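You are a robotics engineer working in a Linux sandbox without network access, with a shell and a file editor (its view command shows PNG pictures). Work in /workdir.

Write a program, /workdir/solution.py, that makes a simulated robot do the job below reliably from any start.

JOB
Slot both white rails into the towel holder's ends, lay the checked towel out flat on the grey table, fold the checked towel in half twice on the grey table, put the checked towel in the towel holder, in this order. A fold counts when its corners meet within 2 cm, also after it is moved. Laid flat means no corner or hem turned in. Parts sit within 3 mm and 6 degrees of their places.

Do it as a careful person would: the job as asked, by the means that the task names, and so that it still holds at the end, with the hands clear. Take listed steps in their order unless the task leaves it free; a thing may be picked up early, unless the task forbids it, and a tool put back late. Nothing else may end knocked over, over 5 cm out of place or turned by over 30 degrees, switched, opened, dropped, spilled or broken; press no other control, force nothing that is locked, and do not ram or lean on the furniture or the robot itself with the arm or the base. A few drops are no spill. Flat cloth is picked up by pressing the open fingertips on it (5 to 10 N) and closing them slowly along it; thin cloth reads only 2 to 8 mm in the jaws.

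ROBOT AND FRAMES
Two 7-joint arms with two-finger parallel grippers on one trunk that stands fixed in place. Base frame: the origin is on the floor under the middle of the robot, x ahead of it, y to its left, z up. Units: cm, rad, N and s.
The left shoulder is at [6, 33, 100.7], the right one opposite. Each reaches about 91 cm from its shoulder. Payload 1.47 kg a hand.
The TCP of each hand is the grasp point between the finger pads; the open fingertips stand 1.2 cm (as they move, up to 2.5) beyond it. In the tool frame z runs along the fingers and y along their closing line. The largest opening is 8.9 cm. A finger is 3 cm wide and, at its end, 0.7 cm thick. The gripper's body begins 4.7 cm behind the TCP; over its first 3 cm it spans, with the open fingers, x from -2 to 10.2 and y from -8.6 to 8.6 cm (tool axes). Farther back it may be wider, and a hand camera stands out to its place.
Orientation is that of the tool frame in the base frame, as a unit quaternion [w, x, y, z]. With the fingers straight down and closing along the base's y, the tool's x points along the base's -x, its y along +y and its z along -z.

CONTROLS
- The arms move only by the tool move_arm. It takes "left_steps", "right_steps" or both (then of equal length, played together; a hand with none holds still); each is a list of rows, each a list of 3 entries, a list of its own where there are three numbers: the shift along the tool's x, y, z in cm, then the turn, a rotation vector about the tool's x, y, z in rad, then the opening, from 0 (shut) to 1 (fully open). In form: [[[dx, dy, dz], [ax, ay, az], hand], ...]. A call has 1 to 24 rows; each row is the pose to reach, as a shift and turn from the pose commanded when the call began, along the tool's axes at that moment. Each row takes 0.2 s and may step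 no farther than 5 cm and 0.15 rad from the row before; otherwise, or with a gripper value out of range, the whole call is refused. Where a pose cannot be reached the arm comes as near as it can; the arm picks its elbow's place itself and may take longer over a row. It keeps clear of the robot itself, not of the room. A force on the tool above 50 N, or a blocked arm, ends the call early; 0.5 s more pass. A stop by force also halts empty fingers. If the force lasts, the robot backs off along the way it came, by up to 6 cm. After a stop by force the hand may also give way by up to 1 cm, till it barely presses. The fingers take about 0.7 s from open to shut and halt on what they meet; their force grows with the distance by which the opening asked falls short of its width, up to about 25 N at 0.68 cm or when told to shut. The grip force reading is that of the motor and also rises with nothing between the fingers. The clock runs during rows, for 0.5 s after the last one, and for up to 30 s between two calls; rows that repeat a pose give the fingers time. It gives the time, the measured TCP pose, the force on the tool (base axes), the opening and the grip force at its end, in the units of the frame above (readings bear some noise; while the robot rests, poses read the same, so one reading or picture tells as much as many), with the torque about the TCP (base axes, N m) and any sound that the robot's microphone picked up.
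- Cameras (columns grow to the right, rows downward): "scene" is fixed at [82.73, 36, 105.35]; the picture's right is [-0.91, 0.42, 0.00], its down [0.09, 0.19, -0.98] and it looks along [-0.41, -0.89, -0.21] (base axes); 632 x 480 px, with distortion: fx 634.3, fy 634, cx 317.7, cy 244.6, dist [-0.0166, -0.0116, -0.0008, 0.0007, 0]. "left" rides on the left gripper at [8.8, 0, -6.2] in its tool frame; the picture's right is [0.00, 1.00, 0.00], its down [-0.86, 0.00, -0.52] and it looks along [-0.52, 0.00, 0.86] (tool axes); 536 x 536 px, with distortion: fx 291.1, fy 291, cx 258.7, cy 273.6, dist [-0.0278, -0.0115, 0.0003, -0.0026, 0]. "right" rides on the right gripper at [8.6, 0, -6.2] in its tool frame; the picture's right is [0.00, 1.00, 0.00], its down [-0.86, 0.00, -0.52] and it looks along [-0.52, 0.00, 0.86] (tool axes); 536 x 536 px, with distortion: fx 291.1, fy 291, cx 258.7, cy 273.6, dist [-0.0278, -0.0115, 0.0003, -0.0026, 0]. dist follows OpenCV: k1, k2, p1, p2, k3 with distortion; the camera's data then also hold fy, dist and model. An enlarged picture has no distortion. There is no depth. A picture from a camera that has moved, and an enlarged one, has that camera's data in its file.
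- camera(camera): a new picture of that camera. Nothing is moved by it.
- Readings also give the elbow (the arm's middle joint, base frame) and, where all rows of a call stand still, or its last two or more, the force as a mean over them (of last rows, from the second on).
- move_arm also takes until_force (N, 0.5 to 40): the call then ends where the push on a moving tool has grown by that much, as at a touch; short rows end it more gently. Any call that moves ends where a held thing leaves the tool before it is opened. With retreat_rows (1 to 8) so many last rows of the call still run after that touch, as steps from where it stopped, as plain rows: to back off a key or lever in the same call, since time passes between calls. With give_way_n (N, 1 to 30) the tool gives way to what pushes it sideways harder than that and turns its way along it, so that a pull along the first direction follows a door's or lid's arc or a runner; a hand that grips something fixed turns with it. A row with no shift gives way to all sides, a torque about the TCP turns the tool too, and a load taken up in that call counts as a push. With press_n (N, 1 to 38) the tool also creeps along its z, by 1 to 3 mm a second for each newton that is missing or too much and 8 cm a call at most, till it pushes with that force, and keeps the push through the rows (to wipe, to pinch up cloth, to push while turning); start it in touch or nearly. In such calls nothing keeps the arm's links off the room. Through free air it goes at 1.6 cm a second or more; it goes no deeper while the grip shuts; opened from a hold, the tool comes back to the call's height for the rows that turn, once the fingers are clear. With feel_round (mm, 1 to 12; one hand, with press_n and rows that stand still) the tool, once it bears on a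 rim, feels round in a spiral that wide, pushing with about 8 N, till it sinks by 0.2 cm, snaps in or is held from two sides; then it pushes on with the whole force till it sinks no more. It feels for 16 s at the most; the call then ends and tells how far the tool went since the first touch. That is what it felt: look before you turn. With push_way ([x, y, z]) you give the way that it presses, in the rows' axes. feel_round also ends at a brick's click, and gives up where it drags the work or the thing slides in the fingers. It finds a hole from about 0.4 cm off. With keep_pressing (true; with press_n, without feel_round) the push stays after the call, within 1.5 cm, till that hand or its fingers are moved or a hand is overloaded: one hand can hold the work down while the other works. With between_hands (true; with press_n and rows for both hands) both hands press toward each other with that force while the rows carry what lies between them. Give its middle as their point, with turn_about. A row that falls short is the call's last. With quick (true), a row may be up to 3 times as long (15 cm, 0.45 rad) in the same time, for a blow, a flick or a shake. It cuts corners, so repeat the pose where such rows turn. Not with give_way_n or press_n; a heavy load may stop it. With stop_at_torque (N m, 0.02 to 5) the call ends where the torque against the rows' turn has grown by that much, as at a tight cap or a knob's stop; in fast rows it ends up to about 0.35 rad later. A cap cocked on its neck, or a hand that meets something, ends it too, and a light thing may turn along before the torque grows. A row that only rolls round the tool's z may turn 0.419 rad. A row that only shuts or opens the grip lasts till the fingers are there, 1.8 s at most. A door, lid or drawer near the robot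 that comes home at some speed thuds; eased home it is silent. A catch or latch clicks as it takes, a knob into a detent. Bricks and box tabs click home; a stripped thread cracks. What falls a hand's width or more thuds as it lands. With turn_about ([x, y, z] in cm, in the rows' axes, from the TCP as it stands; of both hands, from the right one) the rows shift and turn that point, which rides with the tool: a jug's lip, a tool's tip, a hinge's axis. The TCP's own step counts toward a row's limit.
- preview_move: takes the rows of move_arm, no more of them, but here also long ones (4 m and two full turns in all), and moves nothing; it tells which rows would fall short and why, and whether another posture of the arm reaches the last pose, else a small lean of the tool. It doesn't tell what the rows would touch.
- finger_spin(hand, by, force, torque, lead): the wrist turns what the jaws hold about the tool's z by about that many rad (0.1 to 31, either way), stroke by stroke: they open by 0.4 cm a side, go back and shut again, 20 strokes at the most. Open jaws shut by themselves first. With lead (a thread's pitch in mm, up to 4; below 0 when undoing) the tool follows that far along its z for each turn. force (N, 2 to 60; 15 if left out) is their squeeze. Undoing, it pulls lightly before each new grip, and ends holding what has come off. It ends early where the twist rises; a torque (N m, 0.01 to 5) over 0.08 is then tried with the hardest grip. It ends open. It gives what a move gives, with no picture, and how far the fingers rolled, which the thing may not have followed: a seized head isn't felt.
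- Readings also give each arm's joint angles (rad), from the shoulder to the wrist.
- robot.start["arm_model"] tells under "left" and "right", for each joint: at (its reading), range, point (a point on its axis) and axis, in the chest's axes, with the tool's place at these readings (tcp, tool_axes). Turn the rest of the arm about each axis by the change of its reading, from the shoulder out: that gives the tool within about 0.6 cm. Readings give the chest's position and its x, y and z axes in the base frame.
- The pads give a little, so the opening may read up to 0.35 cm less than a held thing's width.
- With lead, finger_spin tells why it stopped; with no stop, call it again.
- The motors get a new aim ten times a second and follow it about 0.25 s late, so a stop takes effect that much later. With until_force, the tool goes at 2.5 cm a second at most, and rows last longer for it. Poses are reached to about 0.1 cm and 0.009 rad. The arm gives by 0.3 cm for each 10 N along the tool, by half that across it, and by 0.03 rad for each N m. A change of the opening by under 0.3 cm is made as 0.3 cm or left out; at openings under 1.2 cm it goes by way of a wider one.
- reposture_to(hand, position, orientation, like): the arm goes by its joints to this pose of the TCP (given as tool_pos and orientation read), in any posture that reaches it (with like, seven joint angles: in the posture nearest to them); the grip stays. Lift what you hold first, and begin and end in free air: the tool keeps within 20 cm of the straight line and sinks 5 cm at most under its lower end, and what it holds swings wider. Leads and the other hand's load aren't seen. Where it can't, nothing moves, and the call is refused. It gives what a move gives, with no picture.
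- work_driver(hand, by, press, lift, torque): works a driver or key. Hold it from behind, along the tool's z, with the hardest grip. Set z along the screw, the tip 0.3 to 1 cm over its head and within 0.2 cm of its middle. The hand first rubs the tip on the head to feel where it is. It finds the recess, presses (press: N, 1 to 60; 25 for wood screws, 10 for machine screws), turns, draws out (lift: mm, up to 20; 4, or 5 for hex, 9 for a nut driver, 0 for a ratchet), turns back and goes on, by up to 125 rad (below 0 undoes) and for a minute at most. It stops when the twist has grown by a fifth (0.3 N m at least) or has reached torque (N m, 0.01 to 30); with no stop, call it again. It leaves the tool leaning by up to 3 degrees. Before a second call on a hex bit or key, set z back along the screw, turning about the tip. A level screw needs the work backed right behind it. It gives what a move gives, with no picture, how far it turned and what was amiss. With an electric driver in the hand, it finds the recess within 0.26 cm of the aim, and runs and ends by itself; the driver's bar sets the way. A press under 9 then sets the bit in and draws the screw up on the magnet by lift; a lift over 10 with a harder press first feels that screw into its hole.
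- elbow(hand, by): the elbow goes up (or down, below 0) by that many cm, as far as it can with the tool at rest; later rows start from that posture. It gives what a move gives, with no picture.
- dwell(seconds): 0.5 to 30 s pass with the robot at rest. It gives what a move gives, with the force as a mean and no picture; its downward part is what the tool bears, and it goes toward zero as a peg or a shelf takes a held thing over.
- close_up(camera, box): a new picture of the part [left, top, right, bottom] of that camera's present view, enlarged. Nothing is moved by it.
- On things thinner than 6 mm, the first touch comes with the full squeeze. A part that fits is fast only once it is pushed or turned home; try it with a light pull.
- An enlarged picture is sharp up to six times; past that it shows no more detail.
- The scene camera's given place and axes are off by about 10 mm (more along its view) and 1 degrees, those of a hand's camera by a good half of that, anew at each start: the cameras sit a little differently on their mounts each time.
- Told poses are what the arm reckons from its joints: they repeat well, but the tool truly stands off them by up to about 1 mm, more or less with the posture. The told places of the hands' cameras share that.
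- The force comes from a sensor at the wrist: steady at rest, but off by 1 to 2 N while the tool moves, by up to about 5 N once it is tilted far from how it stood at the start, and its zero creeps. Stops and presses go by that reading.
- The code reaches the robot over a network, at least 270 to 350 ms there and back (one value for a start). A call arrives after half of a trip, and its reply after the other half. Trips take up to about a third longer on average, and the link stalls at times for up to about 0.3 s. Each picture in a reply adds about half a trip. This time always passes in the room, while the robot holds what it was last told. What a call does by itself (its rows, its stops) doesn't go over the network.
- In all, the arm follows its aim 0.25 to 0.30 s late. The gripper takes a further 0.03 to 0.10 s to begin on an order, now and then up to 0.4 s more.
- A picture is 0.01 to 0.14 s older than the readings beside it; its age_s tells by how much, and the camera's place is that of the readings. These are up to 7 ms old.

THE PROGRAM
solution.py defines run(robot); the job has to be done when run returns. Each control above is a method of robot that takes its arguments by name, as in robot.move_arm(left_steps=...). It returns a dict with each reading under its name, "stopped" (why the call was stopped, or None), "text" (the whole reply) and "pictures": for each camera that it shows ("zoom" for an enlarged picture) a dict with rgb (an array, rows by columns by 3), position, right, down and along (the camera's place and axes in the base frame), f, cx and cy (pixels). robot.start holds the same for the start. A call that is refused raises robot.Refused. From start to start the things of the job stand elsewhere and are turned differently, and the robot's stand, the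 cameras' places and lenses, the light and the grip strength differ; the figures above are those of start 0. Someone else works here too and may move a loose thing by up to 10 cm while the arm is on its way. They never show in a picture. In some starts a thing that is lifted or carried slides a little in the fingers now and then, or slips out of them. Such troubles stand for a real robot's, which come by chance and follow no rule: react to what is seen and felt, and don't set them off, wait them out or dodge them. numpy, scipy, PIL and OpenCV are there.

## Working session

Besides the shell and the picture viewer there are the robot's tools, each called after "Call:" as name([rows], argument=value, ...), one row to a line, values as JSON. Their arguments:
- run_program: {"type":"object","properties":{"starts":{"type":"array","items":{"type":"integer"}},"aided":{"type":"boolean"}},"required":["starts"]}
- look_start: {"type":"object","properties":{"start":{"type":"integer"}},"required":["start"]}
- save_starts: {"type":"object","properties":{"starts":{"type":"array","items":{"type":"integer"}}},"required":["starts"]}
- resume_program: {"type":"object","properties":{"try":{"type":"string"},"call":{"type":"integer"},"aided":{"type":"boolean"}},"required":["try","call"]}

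Start 0 reads:
t: 0.0
left_tool_pos: [45.76, -6.71, 102.38]
left_orientation: [0.0, 0.0, 1.0, 0.0]
left_wrist_force: [0.0, 0.0, 0.0]
left_torque: [0.0, 0.0, 0.0]
left_gripper_width: 8.89
left_finger_force: 0.1
left_joint angles: [0.588, 0.3, 0.237, 1.504, -0.072, 1.346, -2.311]
left_elbow: [16.61, 24.51, 127.2]
right_tool_pos: [18.6, -70.98, 98.81]
right_orientation: [-0.001, 0.0, 1.0, 0.001]
right_wrist_force: [0.0, 0.0, 0.0]
right_torque: [0.0, 0.0, 0.0]
right_gripper_width: 8.89
right_finger_force: 0.0
right_joint angles: [-1.236, -0.244, -0.014, 2.234, -0.003, 1.152, 1.895]
right_elbow: [5.32, -31.2, 130.41]
chest position: [0.02, 0.0, 100.7]
chest axes: [[1.0, 0.0, 0.0], [0.0, 1.0, 0.0], [0.0, 0.0, 1.0]]
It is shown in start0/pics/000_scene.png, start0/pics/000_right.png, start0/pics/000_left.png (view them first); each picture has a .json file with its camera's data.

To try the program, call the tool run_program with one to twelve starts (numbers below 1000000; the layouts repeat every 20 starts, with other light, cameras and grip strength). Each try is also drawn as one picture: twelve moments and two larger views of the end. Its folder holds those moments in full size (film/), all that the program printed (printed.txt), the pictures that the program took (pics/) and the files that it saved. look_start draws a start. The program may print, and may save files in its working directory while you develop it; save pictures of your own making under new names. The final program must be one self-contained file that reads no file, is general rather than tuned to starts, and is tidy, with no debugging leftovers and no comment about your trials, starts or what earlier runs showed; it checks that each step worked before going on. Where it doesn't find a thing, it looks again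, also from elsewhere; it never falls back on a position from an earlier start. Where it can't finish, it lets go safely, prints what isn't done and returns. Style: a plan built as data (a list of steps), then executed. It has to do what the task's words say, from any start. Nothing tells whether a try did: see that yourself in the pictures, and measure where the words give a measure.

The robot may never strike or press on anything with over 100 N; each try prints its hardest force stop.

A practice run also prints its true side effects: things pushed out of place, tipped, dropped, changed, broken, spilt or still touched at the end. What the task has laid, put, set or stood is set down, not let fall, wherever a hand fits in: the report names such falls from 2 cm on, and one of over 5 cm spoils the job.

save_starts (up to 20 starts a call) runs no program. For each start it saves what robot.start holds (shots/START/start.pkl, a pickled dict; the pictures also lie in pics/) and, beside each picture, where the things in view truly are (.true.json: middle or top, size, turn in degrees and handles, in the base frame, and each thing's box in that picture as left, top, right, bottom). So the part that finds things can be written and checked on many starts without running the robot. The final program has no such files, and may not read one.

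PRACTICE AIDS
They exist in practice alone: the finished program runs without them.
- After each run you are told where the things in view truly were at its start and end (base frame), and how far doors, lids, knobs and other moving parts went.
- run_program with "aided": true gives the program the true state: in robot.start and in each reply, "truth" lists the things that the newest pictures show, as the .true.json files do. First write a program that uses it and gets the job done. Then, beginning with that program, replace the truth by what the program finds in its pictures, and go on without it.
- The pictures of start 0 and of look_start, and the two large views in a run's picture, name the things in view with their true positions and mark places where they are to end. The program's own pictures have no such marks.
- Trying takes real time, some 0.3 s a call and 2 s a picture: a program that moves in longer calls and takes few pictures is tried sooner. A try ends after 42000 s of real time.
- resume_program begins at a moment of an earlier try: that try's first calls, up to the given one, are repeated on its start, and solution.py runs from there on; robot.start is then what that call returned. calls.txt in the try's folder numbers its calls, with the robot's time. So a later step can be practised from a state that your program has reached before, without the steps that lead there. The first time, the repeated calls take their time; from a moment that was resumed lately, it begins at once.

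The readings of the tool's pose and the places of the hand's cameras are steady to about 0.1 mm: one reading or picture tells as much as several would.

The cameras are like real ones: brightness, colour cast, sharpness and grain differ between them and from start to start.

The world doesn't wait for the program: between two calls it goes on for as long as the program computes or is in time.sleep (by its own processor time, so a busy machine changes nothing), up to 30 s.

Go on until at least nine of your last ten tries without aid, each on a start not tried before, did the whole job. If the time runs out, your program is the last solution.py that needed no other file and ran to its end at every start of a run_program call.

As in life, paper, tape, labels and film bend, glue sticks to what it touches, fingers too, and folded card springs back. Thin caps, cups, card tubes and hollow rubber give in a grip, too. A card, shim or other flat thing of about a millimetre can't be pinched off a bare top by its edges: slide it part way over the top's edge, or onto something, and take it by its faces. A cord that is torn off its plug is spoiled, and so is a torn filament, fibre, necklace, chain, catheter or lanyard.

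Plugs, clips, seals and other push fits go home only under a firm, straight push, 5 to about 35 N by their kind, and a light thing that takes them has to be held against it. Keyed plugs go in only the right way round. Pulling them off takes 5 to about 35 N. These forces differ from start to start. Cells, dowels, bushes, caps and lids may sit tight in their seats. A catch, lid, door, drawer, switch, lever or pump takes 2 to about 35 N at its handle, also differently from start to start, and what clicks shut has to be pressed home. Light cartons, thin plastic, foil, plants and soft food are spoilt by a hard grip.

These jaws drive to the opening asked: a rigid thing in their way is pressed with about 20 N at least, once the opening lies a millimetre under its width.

```bash
cd /workdir; ls -laR . | head -50; cat start0/pics/*.json; nproc; free -g; python3 -c "import cv2, numpy, scipy; print(cv2.__version__, numpy.__version__, scipy.__version__)"
```

```text
.:
total 16
drwxr-xr-x  4 agent agent 4096 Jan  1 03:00 .
drwxr-xr-x 22 root  root  4096 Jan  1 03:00 ..
drwxr-xr-x  2 agent agent 4096 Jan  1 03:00 pics
drwxr-xr-x  3 agent agent 4096 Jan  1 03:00 start0

./pics:
total 8
drwxr-xr-x 2 agent agent 4096 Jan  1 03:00 .
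drwxr-xr-x 4 agent agent 4096 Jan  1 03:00 ..

./start0:
total 12
drwxr-xr-x 3 agent agent 4096 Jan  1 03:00 .
drwxr-xr-x 4 agent agent 4096 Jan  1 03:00 ..
drwxr-xr-x 2 agent agent 4096 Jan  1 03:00 pics

./start0/pics:
total 960
drwxr-xr-x 2 agent agent   4096 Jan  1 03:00 .
drwxr-xr-x 3 agent agent   4096 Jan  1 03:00 ..
-rw-r--r-- 1 agent agent    273 Jan  1  1970 000_left.json
-rw-r--r-- 1 agent agent 327239 Jan  1  1970 000_left.png
-rw-r--r-- 1 agent agent    271 Jan  1  1970 000_right.json
-rw-r--r-- 1 agent agent 313761 Jan  1  1970 000_right.png
-rw-r--r-- 1 agent agent    274 Jan  1  1970 000_scene.json
-rw-r--r-- 1 agent agent 318303 Jan  1  1970 000_scene.png
{"position": [37.09, -6.65, 108.63], "right": [0.0001, 1.0, -0.0007], "down": [0.8561, 0.0002, 0.5169], "along": [0.5169, -0.0006, -0.8561], "f": 291.1, "cx": 258.7, "cy": 273.6, "fy": 291.0, "dist": [-0.0278, -0.0115, 0.0003, -0.0026, 0], "model": "radial", "age_s": 0.03}{"position": [9.94, -71.1, 105.13], "right": [0.0002, 1.0, 0.0008], "down": [0.8567, -0.0006, 0.5157], "along": [0.5157, 0.0007, -0.8567], "f": 291.1, "cx": 258.7, "cy": 273.6, "fy": 291.0, "dist": [-0.0278, -0.0115, 0.0003, -0.0026, 0], "model": "radial", "age_s": 0.05}{"position": [82.73, 36.0, 105.35], "right": [-0.9088, 0.4171, 0.0], "down": [0.0868, 0.1892, -0.9781], "along": [-0.408, -0.8889, -0.2081], "f": 634.3, "cx": 317.7, "cy": 244.6, "fy": 634.0, "dist": [-0.0166, -0.0116, -0.0008, 0.0007, 0], "model": "radial", "age_s": 0.018}2
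               total        used        free      shared  buff/cache   available
Mem:               3           0           3           0           0           3
Swap:              0           0           0
4.12.0 2.3.5 1.16.1
```

View /workdir/start0/pics/000_scene.png

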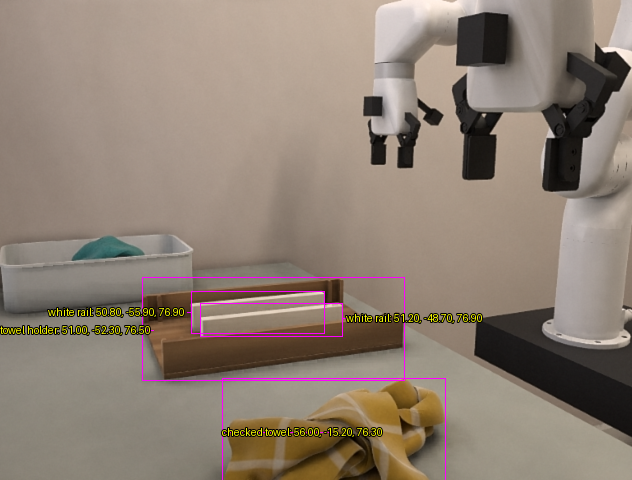

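View /workdir/start0/pics/000_right.png

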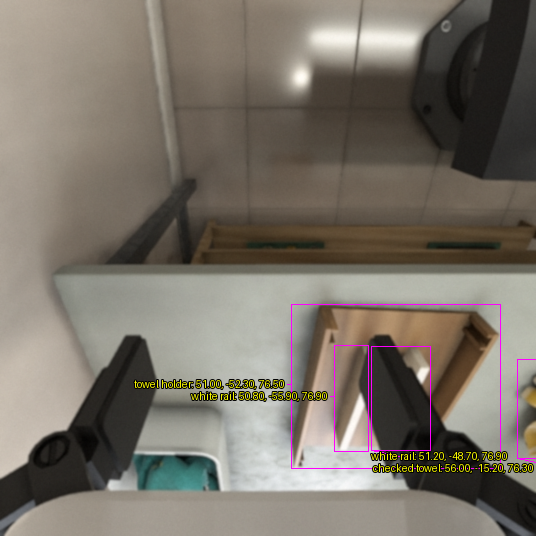

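View /workdir/start0/pics/000_left.png

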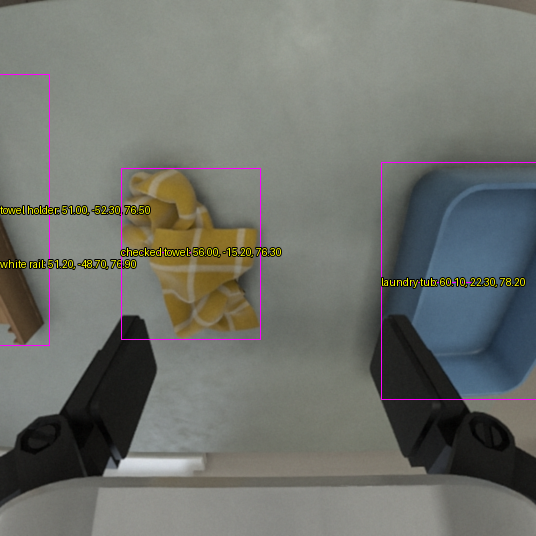

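Call:
save_starts(starts=[0,1,2,3,4,5,6,7,8,9,10,11,12,13,14,15,16,17,18,19])

```text
shots/0: start.pkl, pics/000_scene.true.json, pics/000_right.true.json, pics/000_left.true.json
shots/1: start.pkl, pics/000_scene.true.json, pics/000_right.true.json, pics/000_left.true.json
shots/2: start.pkl, pics/000_scene.true.json, pics/000_right.true.json, pics/000_left.true.json
shots/3: start.pkl, pics/000_scene.true.json, pics/000_right.true.json, pics/000_left.true.json
shots/4: start.pkl, pics/000_scene.true.json, pics/000_right.true.json, pics/000_left.true.json
shots/5: start.pkl, pics/000_scene.true.json, pics/000_right.true.json, pics/000_left.true.json
shots/6: start.pkl, pics/000_scene.true.json, pics/000_right.true.json, pics/000_left.true.json
shots/7: start.pkl, pics/000_scene.true.json, pics/000_right.true.json, pics/000_left.true.json
shots/8: start.pkl, pics/000_scene.true.json, pics/000_right.true.json, pics/000_left.true.json
shots/9: start.pkl, pics/000_scene.true.json, pics/000_right.true.json, pics/000_left.true.json
shots/10: start.pkl, pics/000_scene.true.json, pics/000_right.true.json, pics/000_left.true.json
shots/11: start.pkl, pics/000_scene.true.json, pics/000_right.true.json, pics/000_left.true.json
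shots/12: start.pkl, pics/000_scene.true.json, pics/000_right.true.json, pics/000_left.true.json
shots/13: start.pkl, pics/000_scene.true.json, pics/000_right.true.json, pics/000_left.true.json
shots/14: start.pkl, pics/000_scene.true.json, pics/000_right.true.json, pics/000_left.true.json
shots/15: start.pkl, pics/000_scene.true.json, pics/000_right.true.json, pics/000_left.true.json
shots/16: start.pkl, pics/000_scene.true.json, pics/000_right.true.json, pics/000_left.true.json
shots/17: start.pkl, pics/000_scene.true.json, pics/000_right.true.json, pics/000_left.true.json
shots/18: start.pkl, pics/000_scene.true.json, pics/000_right.true.json, pics/000_left.true.json
shots/19: start.pkl, pics/000_scene.true.json, pics/000_right.true.json, pics/000_left.true.json
```

Call:
look_start(start=1)

```text
t: 0.0
left_tool_pos: [46.26, -1.01, 108.35]
left_orientation: [-0.001, 0.0, 1.0, 0.0]
left_wrist_force: [0.0, 0.0, 0.0]
left_torque: [0.0, 0.0, 0.0]
left_gripper_width: 8.89
left_finger_force: 0.1
left_joint angles: [0.45, 0.182, 0.286, 1.492, -0.051, 1.477, -2.405]
left_elbow: [14.61, 27.2, 128.6]
right_tool_pos: [40.61, -49.52, 103.8]
right_orientation: [-0.001, 0.001, 1.0, 0.001]
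right_wrist_force: [0.0, 0.0, 0.0]
right_torque: [0.0, 0.0, 0.0]
right_gripper_width: 8.89
right_finger_force: 0.1
right_joint angles: [-1.192, -0.41, 0.625, 2.155, 0.243, 1.333, 2.477]
right_elbow: [5.99, -24.59, 129.3]
chest position: [-0.0, 0.0, 100.71]
chest axes: [[1.0, 0.0, 0.0], [0.0, 1.0, 0.0], [0.0, 0.0, 1.0]]
pictures: runs/002_start1/pics/000_scene.png, runs/002_start1/pics/000_right.png, runs/002_start1/pics/000_left.png
```

```bash
cd /workdir; ls shots/0 shots/0/pics; cat shots/0/pics/*.true.json; python3 -c "
import pickle
d=pickle.load(open('shots/0/start.pkl','rb'))
for k,v in d.items():
    if k!='pictures': print(k, v)
for k,v in d['pictures'].items(): print(k,{a:(b if a!='rgb' else b.shape) for a,b in v.items()})
"; pip list 2>/dev/null; which gcc g++ cc clang
```

```text
shots/0:
pics
start.pkl

shots/0/pics:
000_left.json
000_left.png
000_left.true.json
000_right.json
000_right.png
000_right.true.json
000_scene.json
000_scene.png
000_scene.true.json
{"time_s": 0.0, "things": [{"name": "towel holder", "centre": [51.0, -52.3, 76.5], "size": [23.0, 34.0, 5.0], "yaw": -93.0, "tilt": 0, "foot_top_z": [74.0, 79.0], "box": [-56, 74, 49, 345]}, {"name": "white rail", "centre": [51.2, -48.7, 76.9], "size": [21.2, 1.4, 4.2], "yaw": -3.0, "tilt": 0, "foot_top_z": [74.8, 79.0], "box": [-57, 215, -19, 309]}, {"name": "white rail", "centre": [50.8, -55.9, 76.9], "size": [21.2, 1.4, 4.2], "yaw": -3.0, "tilt": 0, "foot_top_z": [74.8, 79.0]}, {"name": "checked towel", "centre": [56.0, -15.2, 76.3], "corners": [[52.2, -7.1, 74.5], [45.1, -21.4, 74.3], [66.9, -18.4, 78.8], [69.2, -6.7, 74.1]], "top_z": 80.1, "own_corners": [[46.2, -16.8, 74.1], [52.9, -24.6, 74.9], [69.2, -6.7, 74.1], [50.2, -18.6, 78.7]], "lies_open": 0.18, "box": [121, 168, 260, 339]}, {"name": "grey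 table", "top": [68.5, -28.0, 74.0], "size": [139.0, 78.0], "yaw": 90.0}, {"name": "laundry tub", "centre": [60.1, 22.3, 78.2], "size": [20.0, 32.0, 8.5], "yaw": -87.0, "tilt": 0, "foot_top_z": [74.0, 82.5], "box": [381, 162, 565, 399]}]}{"time_s": 0.0, "things": [{"name": "towel holder", "centre": [51.0, -52.3, 76.5], "size": [23.0, 34.0, 5.0], "yaw": -93.0, "tilt": 0, "foot_top_z": [74.0, 79.0], "box": [291, 304, 500, 468]}, {"name": "white rail", "centre": [51.2, -48.7, 76.9], "size": [21.2, 1.4, 4.2], "yaw": -3.0, "tilt": 0, "foot_top_z": [74.8, 79.0], "box": [371, 346, 430, 450]}, {"name": "white rail", "centre": [50.8, -55.9, 76.9], "size": [21.2, 1.4, 4.2], "yaw": -3.0, "tilt": 0, "foot_top_z": [74.8, 79.0], "box": [334, 345, 368, 451]}, {"name": "checked towel", "centre": [56.0, -15.2, 76.3], "corners": [[52.2, -7.1, 74.5], [45.1, -21.4, 74.3], [66.9, -18.4, 78.8], [69.2, -6.7, 74.1]], "top_z": 80.1, "own_corners": [[46.2, -16.8, 74.1], [52.9, -24.6, 74.9], [69.2, -6.7, 74.1], [50.2, -18.6, 78.7]], "lies_open": 0.18, "box": [517, 359, 566, 458]}, {"name": "grey table", "top": [68.5, -28.0, 74.0], "size": [139.0, 78.0], "yaw": 90.0}, {"name": "laundry tub", "centre": [60.1, 22.3, 78.2], "size": [20.0, 32.0, 8.5], "yaw": -87.0, "tilt": 0, "foot_top_z": [74.0, 82.5]}]}{"time_s": 0.0, "things": [{"name": "towel holder", "centre": [51.0, -52.3, 76.5], "size": [23.0, 34.0, 5.0], "yaw": -93.0, "tilt": 0, "foot_top_z": [74.0, 79.0], "box": [142, 277, 404, 380]}, {"name": "white rail", "centre": [51.2, -48.7, 76.9], "size": [21.2, 1.4, 4.2], "yaw": -3.0, "tilt": 0, "foot_top_z": [74.8, 79.0], "box": [200, 303, 342, 336]}, {"name": "white rail", "centre": [50.8, -55.9, 76.9], "size": [21.2, 1.4, 4.2], "yaw": -3.0, "tilt": 0, "foot_top_z": [74.8, 79.0], "box": [191, 291, 324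, 333]}, {"name": "checked towel", "centre": [56.0, -15.2, 76.3], "corners": [[52.2, -7.1, 74.5], [45.1, -21.4, 74.3], [66.9, -18.4, 78.8], [69.2, -6.7, 74.1]], "top_z": 80.1, "own_corners": [[46.2, -16.8, 74.1], [52.9, -24.6, 74.9], [69.2, -6.7, 74.1], [50.2, -18.6, 78.7]], "lies_open": 0.18, "box": [222, 378, 445, 490]}, {"name": "grey table", "top": [68.5, -28.0, 74.0], "size": [139.0, 78.0], "yaw": 90.0}, {"name": "laundry tub", "centre": [60.1, 22.3, 78.2], "size": [20.0, 32.0, 8.5], "yaw": -87.0, "tilt": 0, "foot_top_z": [74.0, 82.5]}]}stopped None
text t: 0.0
left_tool_pos: [45.76, -6.71, 102.38]
left_orientation: [0.0, 0.0, 1.0, 0.0]
left_wrist_force: [0.0, 0.0, 0.0]
left_torque: [0.0, 0.0, 0.0]
left_gripper_width: 8.89
left_finger_force: 0.1
left_joint angles: [0.588, 0.3, 0.237, 1.504, -0.072, 1.346, -2.311]
left_elbow: [16.61, 24.51, 127.2]
right_tool_pos: [18.6, -70.98, 98.81]
right_orientation: [-0.001, 0.0, 1.0, 0.001]
right_wrist_force: [0.0, 0.0, 0.0]
right_torque: [0.0, 0.0, 0.0]
right_gripper_width: 8.89
right_finger_force: 0.0
right_joint angles: [-1.236, -0.244, -0.014, 2.234, -0.003, 1.152, 1.895]
right_elbow: [5.32, -31.2, 130.41]
chest position: [0.02, 0.0, 100.7]
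chest axes: [[1.0, 0.0, 0.0], [0.0, 1.0, 0.0], [0.0, 0.0, 1.0]]
t 0.0
left_tool_pos [45.76, -6.71, 102.38]
left_orientation [0.0, 0.0, 1.0, 0.0]
left_wrist_force [0.0, 0.0, 0.0]
left_torque [0.0, 0.0, 0.0]
left_gripper_width 8.89
left_finger_force 0.1
left_joint angles [0.588, 0.3, 0.237, 1.504, -0.072, 1.346, -2.311]
left_elbow [16.61, 24.51, 127.2]
right_tool_pos [18.6, -70.98, 98.81]
right_orientation [-0.001, 0.0, 1.0, 0.001]
right_wrist_force [0.0, 0.0, 0.0]
right_torque [0.0, 0.0, 0.0]
right_gripper_width 8.89
right_finger_force 0.0
right_joint angles [-1.236, -0.244, -0.014, 2.234, -0.003, 1.152, 1.895]
right_elbow [5.32, -31.2, 130.41]
chest position [0.02, 0.0, 100.7]
chest axes [[1.0, 0.0, 0.0], [0.0, 1.0, 0.0], [0.0, 0.0, 1.0]]
arm_model {'left': {'at': [0.58853, 0.3002, 0.23667, 1.5043, -0.07138, 1.34547, -2.31064], 'range': [[-3.05433, 3.05433], [-2.02458, 2.05949], [-3.05433, 3.05433], [-0.05236, 3.15905], [-3.05433, 3.05433], [-1.65806, 3.10669], [-3.05433, 3.05433]], 'point': [[6.0, 33.0, 0.0], [6.0, 33.0, 0.0], [13.21, 28.19, 27.99], [16.58, 24.46, 26.48], [40.66, -1.1, 26.37], [40.66, -1.1, 26.37], [45.78, -6.72, 16.67]], 'axis': [[0.0, 0.0, -1.0], [0.5552, 0.8317, 0.0], [-0.246, 0.1642, -0.9553], [0.726, 0.6842, -0.0694], [-0.6571, 0.72, 0.2233], [0.7386, 0.6741, 0.0002], [-0.0001, -0.0001, 1.0]], 'slides': [False, False, False, False, False, False, False], 'tcp': [45.78, -6.71, 1.69], 'tool_axes': [[-1.0, 0.0, -0.0001], [0.0, 1.0, 0.0001], [0.0001, 0.0001, -1.0]]}, 'right': {'at': [-1.23534, -0.24365, -0.01361, 2.23437, -0.00436, 1.15279, 1.89473], 'range': [[-3.05433, 3.05433], [-2.02458, 2.05949], [-3.05433, 3.05433], [-0.05236, 3.15905], [-3.05433, 3.05433], [-1.65806, 3.10669], [-3.05433, 3.05433]], 'point': [[6.0, -33.0, 0.0], [6.0, -33.0, 0.0],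 [3.67, -26.33, 28.43], [5.28, -31.16, 29.7], [16.21, -63.82, 22.81], [16.21, -63.82, 22.81], [18.62, -71.0, 13.1]], 'axis': [[0.0, 0.0, 1.0], [0.9443, 0.3292, 0.0], [-0.0794, 0.2278, 0.9705], [0.9485, 0.3167, 0.0033], [0.2904, -0.8657, -0.4078], [0.948, 0.3183, -0.0006], [-0.0012, 0.0016, -1.0]], 'slides': [False, False, False, False, False, False, False], 'tcp': [18.6, -70.98, -1.88], 'tool_axes': [[-1.0, 0.0, 0.0012], [0.0, 1.0, 0.0016], [-0.0012, 0.0016, -1.0]]}}
scene {'position': array([ 82.73,  36.  , 105.35]), 'right': array([-0.9088,  0.4171,  0.    ]), 'down': array([ 0.0868,  0.1892, -0.9781]), 'along': array([-0.408 , -0.8889, -0.2081]), 'f': 634.3, 'cx': 317.7, 'cy': 244.6, 'fy': 634.0, 'dist': array([-0.0166, -0.0116, -0.0008,  0.0007,  0.    ]), 'model': 'radial', 'age_s': 0.018, 'rgb': (480, 632, 3)}
right {'position': array([  9.94, -71.1 , 105.13]), 'right': array([2.e-04, 1.e+00, 8.e-04]), 'down': array([ 8.567e-01, -6.000e-04,  5.157e-01]), 'along': array([ 5.157e-01,  7.000e-04, -8.567e-01]), 'f': 291.1, 'cx': 258.7, 'cy': 273.6, 'fy': 291.0, 'dist': array([-0.0278, -0.0115,  0.0003, -0.0026,  0.    ]), 'model': 'radial', 'age_s': 0.05, 'rgb': (536, 536, 3)}
left {'position': array([ 37.09,  -6.65, 108.63]), 'right': array([ 1.e-04,  1.e+00, -7.e-04]), 'down': array([8.561e-01, 2.000e-04, 5.169e-01]), 'along': array([ 5.169e-01, -6.000e-04, -8.561e-01]), 'f': 291.1, 'cx': 258.7, 'cy': 273.6, 'fy': 291.0, 'dist': array([-0.0278, -0.0115,  0.0003, -0.0026,  0.    ]), 'model': 'radial', 'age_s': 0.03, 'rgb': (536, 536, 3)}which: no gcc in (/usr/local/sbin:/usr/local/bin:/usr/sbin:/usr/bin:/sbin:/bin)
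which: no g++ in (/usr/local/sbin:/usr/local/bin:/usr/sbin:/usr/bin:/sbin:/bin)
which: no cc in (/usr/local/sbin:/usr/local/bin:/usr/sbin:/usr/bin:/sbin:/bin)
which: no clang in (/usr/local/sbin:/usr/local/bin:/usr/sbin:/usr/bin:/sbin:/bin)
```

```bash
cd /workdir; mkdir -p tmp; python3 -c "
import cv2, numpy as np
for cam in ['scene','left','right']:
  for part in range(2):
    ims=[cv2.imread(f'shots/{i}/pics/000_{cam}.png') for i in range(part*10,part*10+10)]
    for i,im in enumerate(ims): cv2.putText(im,str(i+part*10),(10,40),0,1.3,(0,0,255),3)
    ims+= [ims[0]*0]*2
    g=np.vstack([np.hstack(ims[r*4:r*4+4]) for r in range(3)])
    g=cv2.resize(g,None,fx=0.8,fy=0.8,interpolation=cv2.INTER_AREA)
    cv2.imwrite(f'tmp/all_{cam}{part}.png',g)
"
```

```text
(no output)
```

View /workdir/tmp/all_scene0.png

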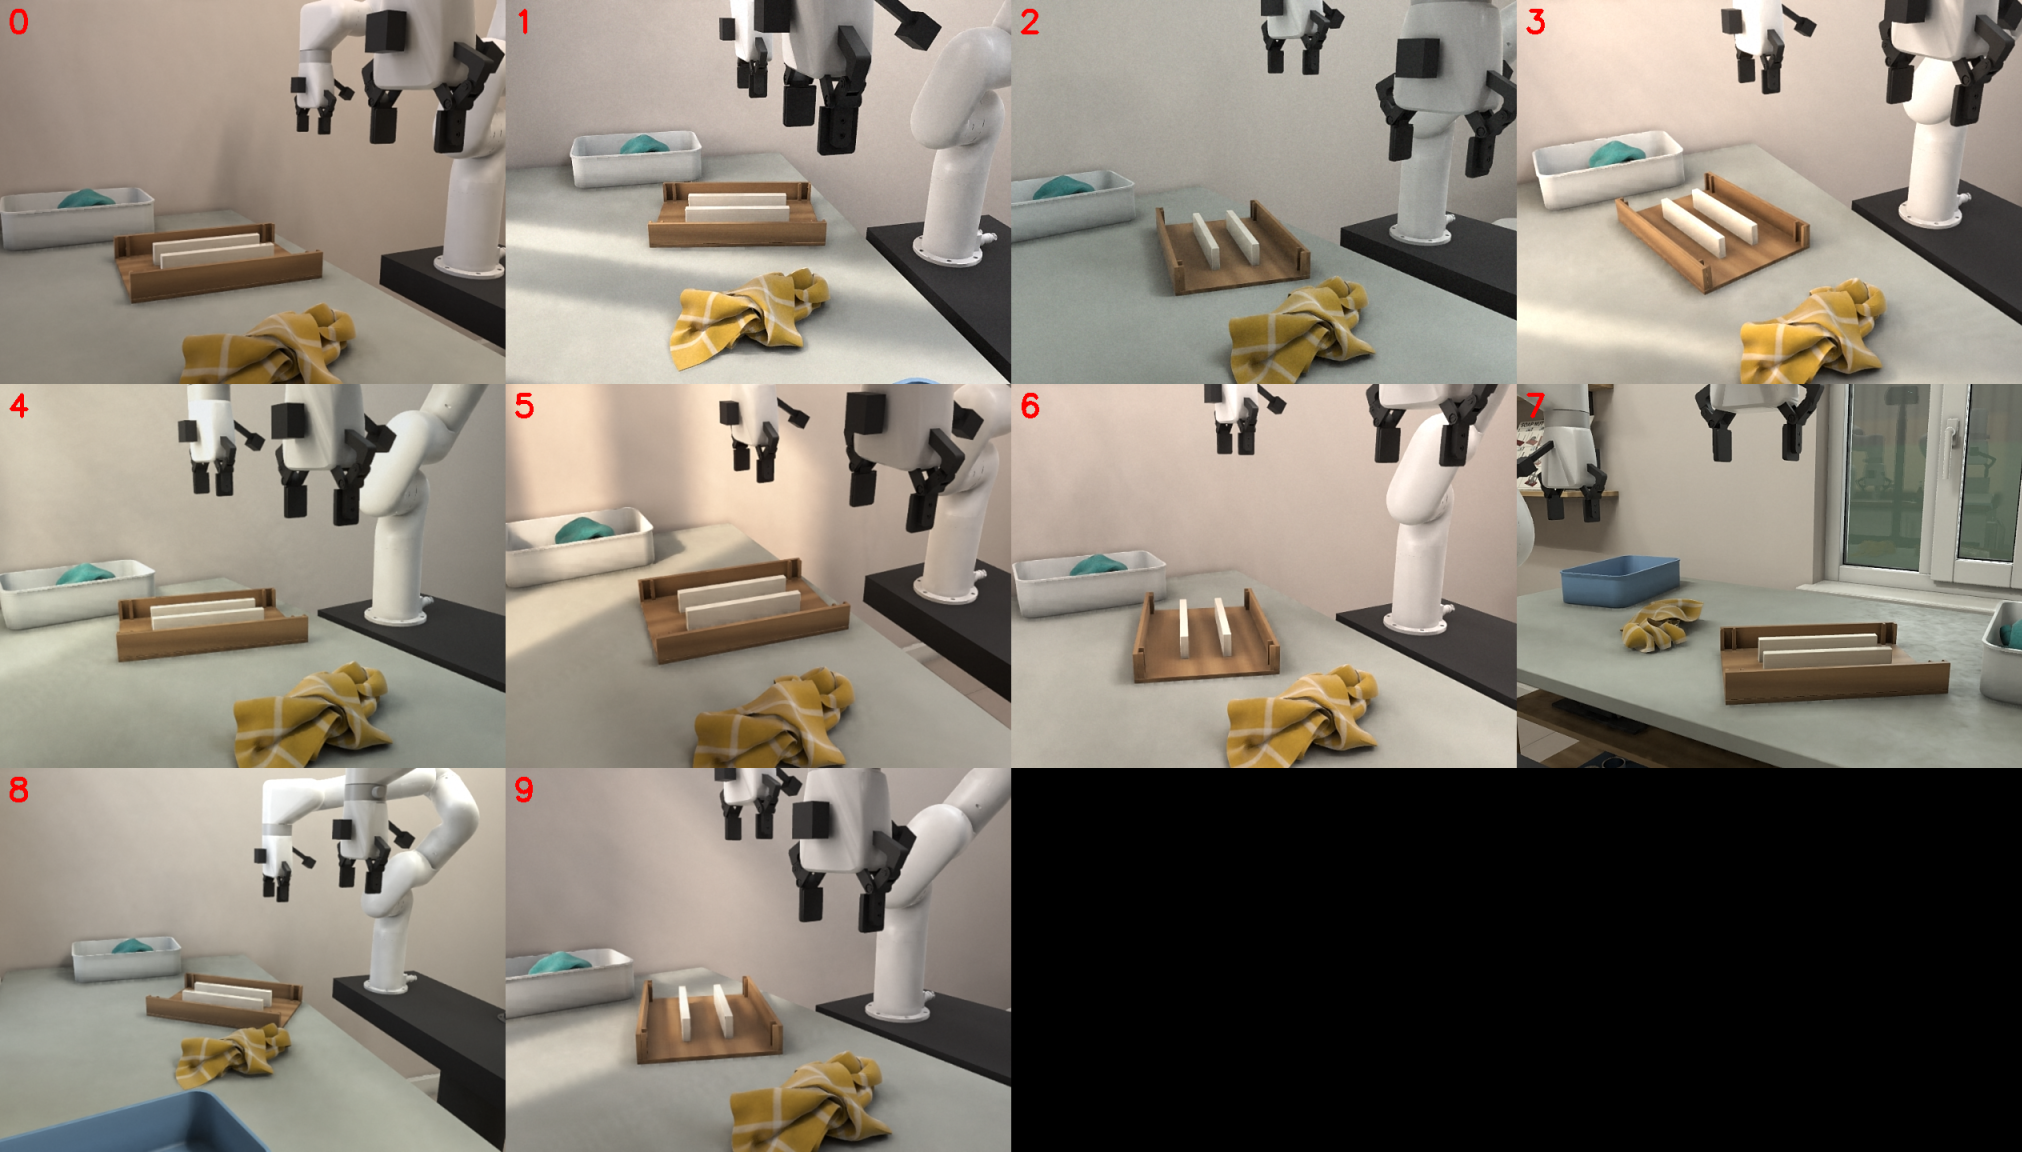

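View /workdir/tmp/all_left0.png

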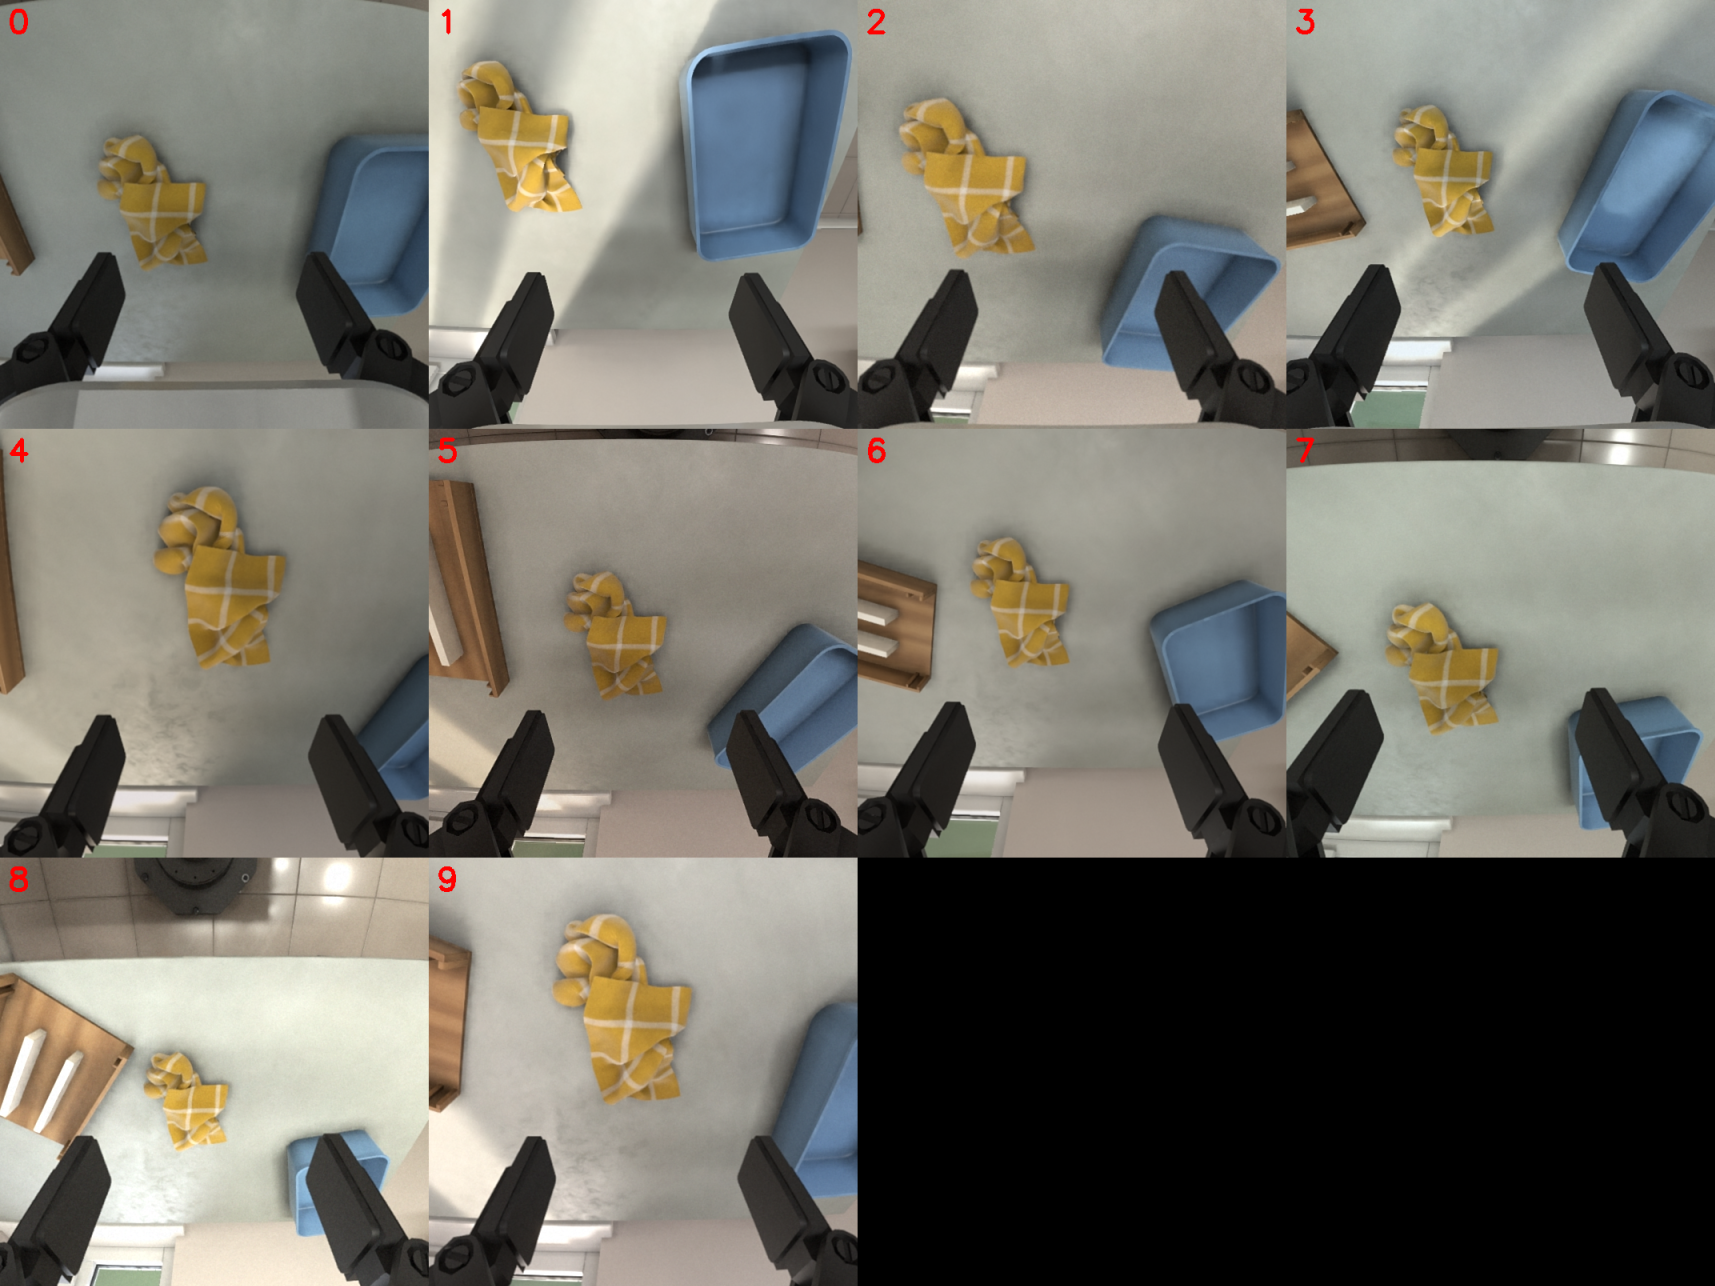

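```bash
cd /workdir; python3 -c "
import json,pickle,numpy as np
for i in range(20):
    th={}
    for c in ['scene','left','right']:
        for t in json.load(open(f'shots/{i}/pics/000_{c}.true.json'))['things']:
            th[(t['name'],str(t.get('centre')))]=t
    d=pickle.load(open(f'shots/{i}/start.pkl','rb'))
    p=d['pictures']
    print(i,'L',d['left_tool_pos'],'R',d['right_tool_pos'],'cam',p['scene']['position'],'f',p['scene']['f'],p['left']['f'],p['right']['f'], np.round(p['left']['position']-d['left_tool_pos'],1),p['left']['along'])
    s=''
    for t in th.values():
        if t['name']=='checked towel': s+=f\" towel {t['centre']} {t['own_corners']}\"
        elif t['name']=='white rail': pass
        elif t['name'] in('towel holder',) and len(t.get('size',[]))==2: pass
        elif 'size' in t: s+=f\" {t['name']} {t.get('centre',t.get('top'))} {t['yaw']}\"
        else: s+=str(t)
    print('   ',s)
"; cat shots/1/pics/000_right.true.json
```

```text
0 L [45.76, -6.71, 102.38] R [18.6, -70.98, 98.81] cam [ 82.73  36.   105.35] f 634.3 291.1 291.1 [-8.7  0.1  6.2] [ 5.169e-01 -6.000e-04 -8.561e-01]
     towel holder [51.0, -52.3, 76.5] -93.0 towel [56.0, -15.2, 76.3] [[46.2, -16.8, 74.1], [52.9, -24.6, 74.9], [69.2, -6.7, 74.1], [50.2, -18.6, 78.7]] grey table [68.5, -28.0, 74.0] 90.0 laundry tub [60.1, 22.3, 78.2] -87.0
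1 L [46.26, -1.01, 108.35] R [40.61, -49.52, 103.8] cam [ 63.22  41.65 120.44] f 634.3 291.1 291.1 [-8.6 -0.1  6.4] [ 0.5157  0.0012 -0.8568]
     towel holder [42.1, -55.4, 76.5] 78.0 towel [46.0, -20.2, 76.3] [[36.2, -21.8, 74.1], [42.9, -29.6, 74.9], [59.2, -11.7, 74.1], [40.2, -23.6, 78.7]] grey table [58.5, -33.0, 74.0] 90.0 laundry tub [48.2, 17.4, 78.2] -79.0
2 L [46.24, -1.39, 100.76] R [35.46, -39.94, 109.13] cam [ 90.03  31.56 110.75] f 634.3 291.1 291.1 [-8.7  0.   6.3] [ 5.163e-01  3.000e-04 -8.564e-01]
     towel holder [44.4, -49.7, 76.5] 161.0 towel [51.0, -15.1, 76.3] [[41.2, -16.8, 74.1], [47.9, -24.6, 74.9], [64.2, -6.7, 74.1], [45.2, -18.6, 78.7]] grey table [63.5, -28.0, 74.0] 90.0 laundry tub [73.4, 18.7, 78.2] -100.0
3 L [39.08, -2.36, 109.28] R [40.15, -42.29, 104.18] cam [ 76.74  36.35 123.05] f 634.3 291.1 291.1 [-8.6 -0.1  6.3] [ 0.5168  0.0015 -0.8561]
     towel holder [49.5, -47.7, 76.5] 12.0 towel [46.0, -10.2, 76.3] [[36.2, -11.8, 74.1], [42.9, -19.6, 74.9], [59.2, -1.7, 74.1], [40.2, -13.6, 78.7]] grey table [58.5, -23.0, 74.0] 90.0 laundry tub [49.3, 24.9, 78.2] -104.0
4 L [45.72, -7.05, 100.97] R [41.79, -44.53, 102.07] cam [ 82.69  42.75 107.39] f 634.3 291.1 291.1 [-8.6 -0.1  6.3] [ 5.169e-01 -6.000e-04 -8.561e-01]
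     towel holder [43.1, -46.6, 76.5] 74.0 towel [46.0, -5.1, 76.3] [[36.2, -6.8, 74.1], [42.9, -14.6, 74.9], [59.2, 3.3, 74.1], [40.2, -8.6, 78.7]] grey table [58.5, -18.0, 74.0] 90.0{'name': 'teal t-shirt', 'centre': [60.6, -76.8, 77.6], 'corners': [[51.0, -84.3, 74.8], [63.3, -85.8, 75.7], [72.2, -71.5, 75.0], [55.2, -70.7, 80.2]], 'top_z': 84.8, 'own_corners': [[62.0, -85.0, 74.6], [60.2, -78.1, 74.5], [71.0, -72.1, 74.5], [53.2, -82.5, 74.5]], 'lies_open': 0.19, 'neck': [63.1, -69.0, 75.0], 'box': [-27, 262, 93, 375]}
5 L [45.73, -7.0, 104.47] R [42.87, -47.62, 99.97] cam [ 82.89  35.48 121.29] f 634.3 291.1 291.1 [-8.5  0.   6.4] [ 0.5162  0.0033 -0.8565]
     towel holder [48.4, -42.4, 76.5] 83.0 towel [56.0, -10.1, 76.3] [[46.2, -11.8, 74.1], [52.9, -19.6, 74.9], [69.2, -1.7, 74.1], [50.2, -13.6, 78.7]] grey table [68.5, -23.0, 74.0] 90.0
6 L [39.08, -2.54, 109.41] R [37.48, -52.55, 109.32] cam [ 80.4   39.13 110.59] f 634.3 291.1 291.1 [-8.7 -0.1  6.4] [ 5.178e-01  1.000e-04 -8.555e-01]
     towel holder [47.6, -45.7, 76.5] 161.0 towel [46.0, -10.2, 76.3] [[36.2, -11.8, 74.1], [42.9, -19.6, 74.9], [59.2, -1.7, 74.1], [40.2, -13.6, 78.7]] grey table [58.5, -23.0, 74.0] 90.0
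7 L [46.13, -3.75, 99.65] R [38.16, -47.41, 109.31] cam [-15.29 -79.88 105.88] f 620.2 291.1 291.1 [-8.6  0.1  6.3] [ 5.182e-01  4.000e-04 -8.552e-01]
     towel holder [59.2, -48.1, 76.5] -143.0 towel [61.0, -10.1, 76.3] [[51.2, -11.8, 74.1], [57.9, -19.6, 74.9], [74.2, -1.7, 74.1], [55.2, -13.6, 78.7]] grey table [73.5, -23.0, 74.0] 90.0
8 L [38.98, 3.85, 109.36] R [41.07, -34.12, 102.47] cam [ 89.61  88.12 118.8 ] f 634.3 291.1 291.1 [-8.6 -0.1  6.3] [ 0.5182 -0.0025 -0.8553]
     towel holder [55.4, -29.6, 76.5] -128.0 towel [61.0, -0.1, 76.3] [[51.2, -1.8, 74.1], [57.9, -9.6, 74.9], [74.2, 8.3, 74.1], [55.2, -3.6, 78.7]] grey table [73.5, -13.0, 74.0] 90.0
9 L [45.45, -8.68, 99.16] R [35.55, -42.61, 109.32] cam [ 84.5   34.67 107.16] f 634.3 291.1 291.1 [-8.7 -0.1  6.4] [ 5.164e-01 -1.000e-04 -8.564e-01]
     towel holder [41.6, -49.0, 76.5] -24.0 towel [46.0, -10.1, 76.3] [[36.2, -11.8, 74.1], [42.9, -19.6, 74.9], [59.2, -1.7, 74.1], [40.2, -13.6, 78.7]] grey table [58.5, -23.0, 74.0] 90.0 laundry tub [59.1, 25.7, 78.2] -87.0
10 L [38.63, -6.42, 106.66] R [41.59, -43.73, 104.24] cam [ -7.75 -89.04 108.91] f 570.0 291.1 291.1 [-8.6  0.   6.4] [ 5.169e-01  2.000e-04 -8.560e-01]
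     towel holder [56.8, -55.3, 76.5] -102.0 towel [51.0, -20.1, 76.3] [[41.2, -21.8, 74.1], [47.9, -29.6, 74.9], [64.2, -11.7, 74.1], [45.2, -23.6, 78.7]] grey table [63.5, -33.0, 74.0] 90.0
11 L [45.83, -6.21, 100.74] R [39.99, -48.67, 105.62] cam [-21.48 -64.7  112.71] f 633.7 291.1 291.1 [-8.7  0.   6.3] [ 5.165e-01 -4.000e-04 -8.563e-01]
     towel holder [55.1, -57.5, 76.5] 88.0 towel [56.0, -20.2, 76.3] [[46.2, -21.8, 74.1], [52.9, -29.6, 74.9], [69.2, -11.7, 74.1], [50.2, -23.6, 78.7]] grey table [68.5, -33.0, 74.0] 90.0
12 L [38.98, 3.1, 106.06] R [42.88, -31.87, 106.52] cam [ 37.85  54.67 120.75] f 634.3 291.1 291.1 [-8.7  0.   6.4] [ 0.5172  0.004  -0.8558]
     towel holder [48.4, -33.4, 76.5] 101.0 towel [56.0, -0.1, 76.3] [[46.2, -1.8, 74.1], [52.9, -9.6, 74.9], [69.2, 8.3, 74.1], [50.2, -3.6, 78.7]] grey table [68.5, -13.0, 74.0] 90.0
13 L [38.52, -7.04, 106.67] R [18.63, -70.99, 102.25] cam [-37.28 -81.47 104.77] f 634.3 291.1 291.1 [-8.5  0.   6.3] [ 5.161e-01  8.000e-04 -8.565e-01]
     towel holder [47.0, -60.3, 76.5] 171.0 towel [46.0, -25.1, 76.3] [[36.2, -26.8, 74.1], [42.9, -34.6, 74.9], [59.2, -16.7, 74.1], [40.2, -28.6, 78.7]] grey table [58.5, -38.0, 74.0] 90.0 laundry tub [54.3, 8.7, 78.2] -79.0
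14 L [39.06, -2.36, 109.28] R [43.77, -47.6, 104.38] cam [ 70.01  49.13 109.28] f 634.3 291.1 291.1 [-8.5 -0.1  6.3] [ 0.5164  0.0021 -0.8563]
     towel holder [48.7, -38.6, 76.5] -19.0 towel [51.0, -5.1, 76.3] [[41.2, -6.8, 74.1], [47.9, -14.6, 74.9], [64.2, 3.3, 74.1], [45.2, -8.6, 78.7]] grey table [63.5, -18.0, 74.0] 90.0
15 L [46.23, -1.85, 98.62] R [40.88, -49.37, 109.28] cam [ 83.48  39.15 121.81] f 634.3 291.1 291.1 [-8.5 -0.   6.3] [ 0.5154  0.0013 -0.8569]
     towel holder [56.2, -51.6, 76.5] -74.0 towel [51.0, -10.2, 76.3] [[41.2, -11.8, 74.1], [47.9, -19.6, 74.9], [64.2, -1.7, 74.1], [45.2, -13.6, 78.7]] grey table [63.5, -23.0, 74.0] 90.0 laundry tub [68.4, 27.6, 78.2] -117.0
16 L [46.29, -0.75, 107.2] R [39.94, -41.61, 104.97] cam [ 75.6   37.21 122.16] f 634.3 291.1 291.1 [-8.5 -0.1  6.3] [ 0.5164  0.0011 -0.8563]
     towel holder [44.7, -53.3, 76.5] 93.0 towel [46.0, -15.2, 76.3] [[36.2, -16.8, 74.1], [42.9, -24.6, 74.9], [59.2, -6.7, 74.1], [40.2, -18.6, 78.7]] grey table [58.5, -28.0, 74.0] 90.0
17 L [51.19, 2.9, 99.15] R [36.22, -45.17, 109.37] cam [ 32.25  49.12 117.97] f 633.0 291.1 291.1 [-8.6 -0.1  6.4] [ 5.163e-01  8.000e-04 -8.565e-01]
     towel holder [52.0, -41.1, 76.5] 90.0 towel [46.0, -5.1, 76.3] [[36.2, -6.8, 74.1], [42.9, -14.6, 74.9], [59.2, 3.3, 74.1], [40.2, -8.6, 78.7]] grey table [58.5, -18.0, 74.0] 90.0 laundry tub [52.3, 28.8, 78.2] -66.0
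18 L [46.26, -0.92, 100.73] R [37.75, -52.93, 109.31] cam [ 76.36  39.68 125.45] f 634.3 291.1 291.1 [-8.4  0.1  6. ] [ 0.5172 -0.0012 -0.8559]
     towel holder [50.9, -49.9, 76.5] 121.0 towel [51.0, -10.2, 76.3] [[41.2, -11.8, 74.1], [47.9, -19.6, 74.9], [64.2, -1.7, 74.1], [45.2, -13.6, 78.7]] grey table [63.5, -23.0, 74.0] 90.0
19 L [49.8, -2.95, 99.27] R [45.26, -45.38, 99.13] cam [ 39.65  52.13 117.09] f 634.3 291.1 291.1 [-8.5  0.   6.4] [ 0.5182 -0.001  -0.8552]
     towel holder [47.1, -39.7, 76.5] -130.0 towel [51.0, -5.1, 76.3] [[41.2, -6.8, 74.1], [47.9, -14.6, 74.9], [64.2, 3.3, 74.1], [45.2, -8.6, 78.7]] grey table [63.5, -18.0, 74.0] 90.0{'name': 'teal t-shirt', 'centre': [65.6, -76.8, 77.6], 'corners': [[56.0, -84.2, 74.8], [68.3, -85.8, 75.7], [77.2, -71.5, 75.0], [60.2, -70.7, 80.2]], 'top_z': 84.8, 'own_corners': [[67.0, -85.0, 74.6], [65.2, -78.1, 74.5], [76.0, -72.1, 74.5], [58.2, -82.5, 74.5]], 'lies_open': 0.19, 'neck': [68.1, -69.0, 75.0], 'box': [-57, 280, 64, 407]} laundry tub [66.5, -77.6, 78.2] -90.0
{"time_s": 0.0, "things": [{"name": "towel holder", "centre": [42.1, -55.4, 76.5], "size": [23.0, 34.0, 5.0], "yaw": 78.0, "tilt": 0, "foot_top_z": [74.0, 79.0], "box": [75, -26, 357, 329]}, {"name": "white rail", "centre": [41.3, -58.9, 76.9], "size": [21.2, 1.4, 4.2], "yaw": 168.0, "tilt": 0, "foot_top_z": [74.8, 79.0], "box": [160, 81, 191, 276]}, {"name": "white rail", "centre": [42.8, -51.9, 76.9], "size": [21.2, 1.4, 4.2], "yaw": 168.0, "tilt": 0, "foot_top_z": [74.8, 79.0], "box": [217, 99, 260, 284]}, {"name": "checked towel", "centre": [46.0, -20.2, 76.3], "corners": [[42.2, -12.1, 74.5], [35.1, -26.4, 74.3], [56.9, -23.4, 78.8], [59.2, -11.7, 74.1]], "top_z": 80.1, "own_corners": [[36.2, -21.8, 74.1], [42.9, -29.6, 74.9], [59.2, -11.7, 74.1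], [40.2, -23.6, 78.7]], "lies_open": 0.18, "box": [412, 122, 543, 307]}, {"name": "grey table", "top": [58.5, -33.0, 74.0], "size": [139.0, 78.0], "yaw": 90.0}, {"name": "towel holder", "top": [42.1, -55.4, 74.8], "size": [21.0, 29.0], "yaw": 78.0}, {"name": "laundry tub", "centre": [48.2, 17.4, 78.2], "size": [20.0, 32.0, 8.5], "yaw": -79.0, "tilt": 0, "foot_top_z": [74.0, 82.5]}]}
```

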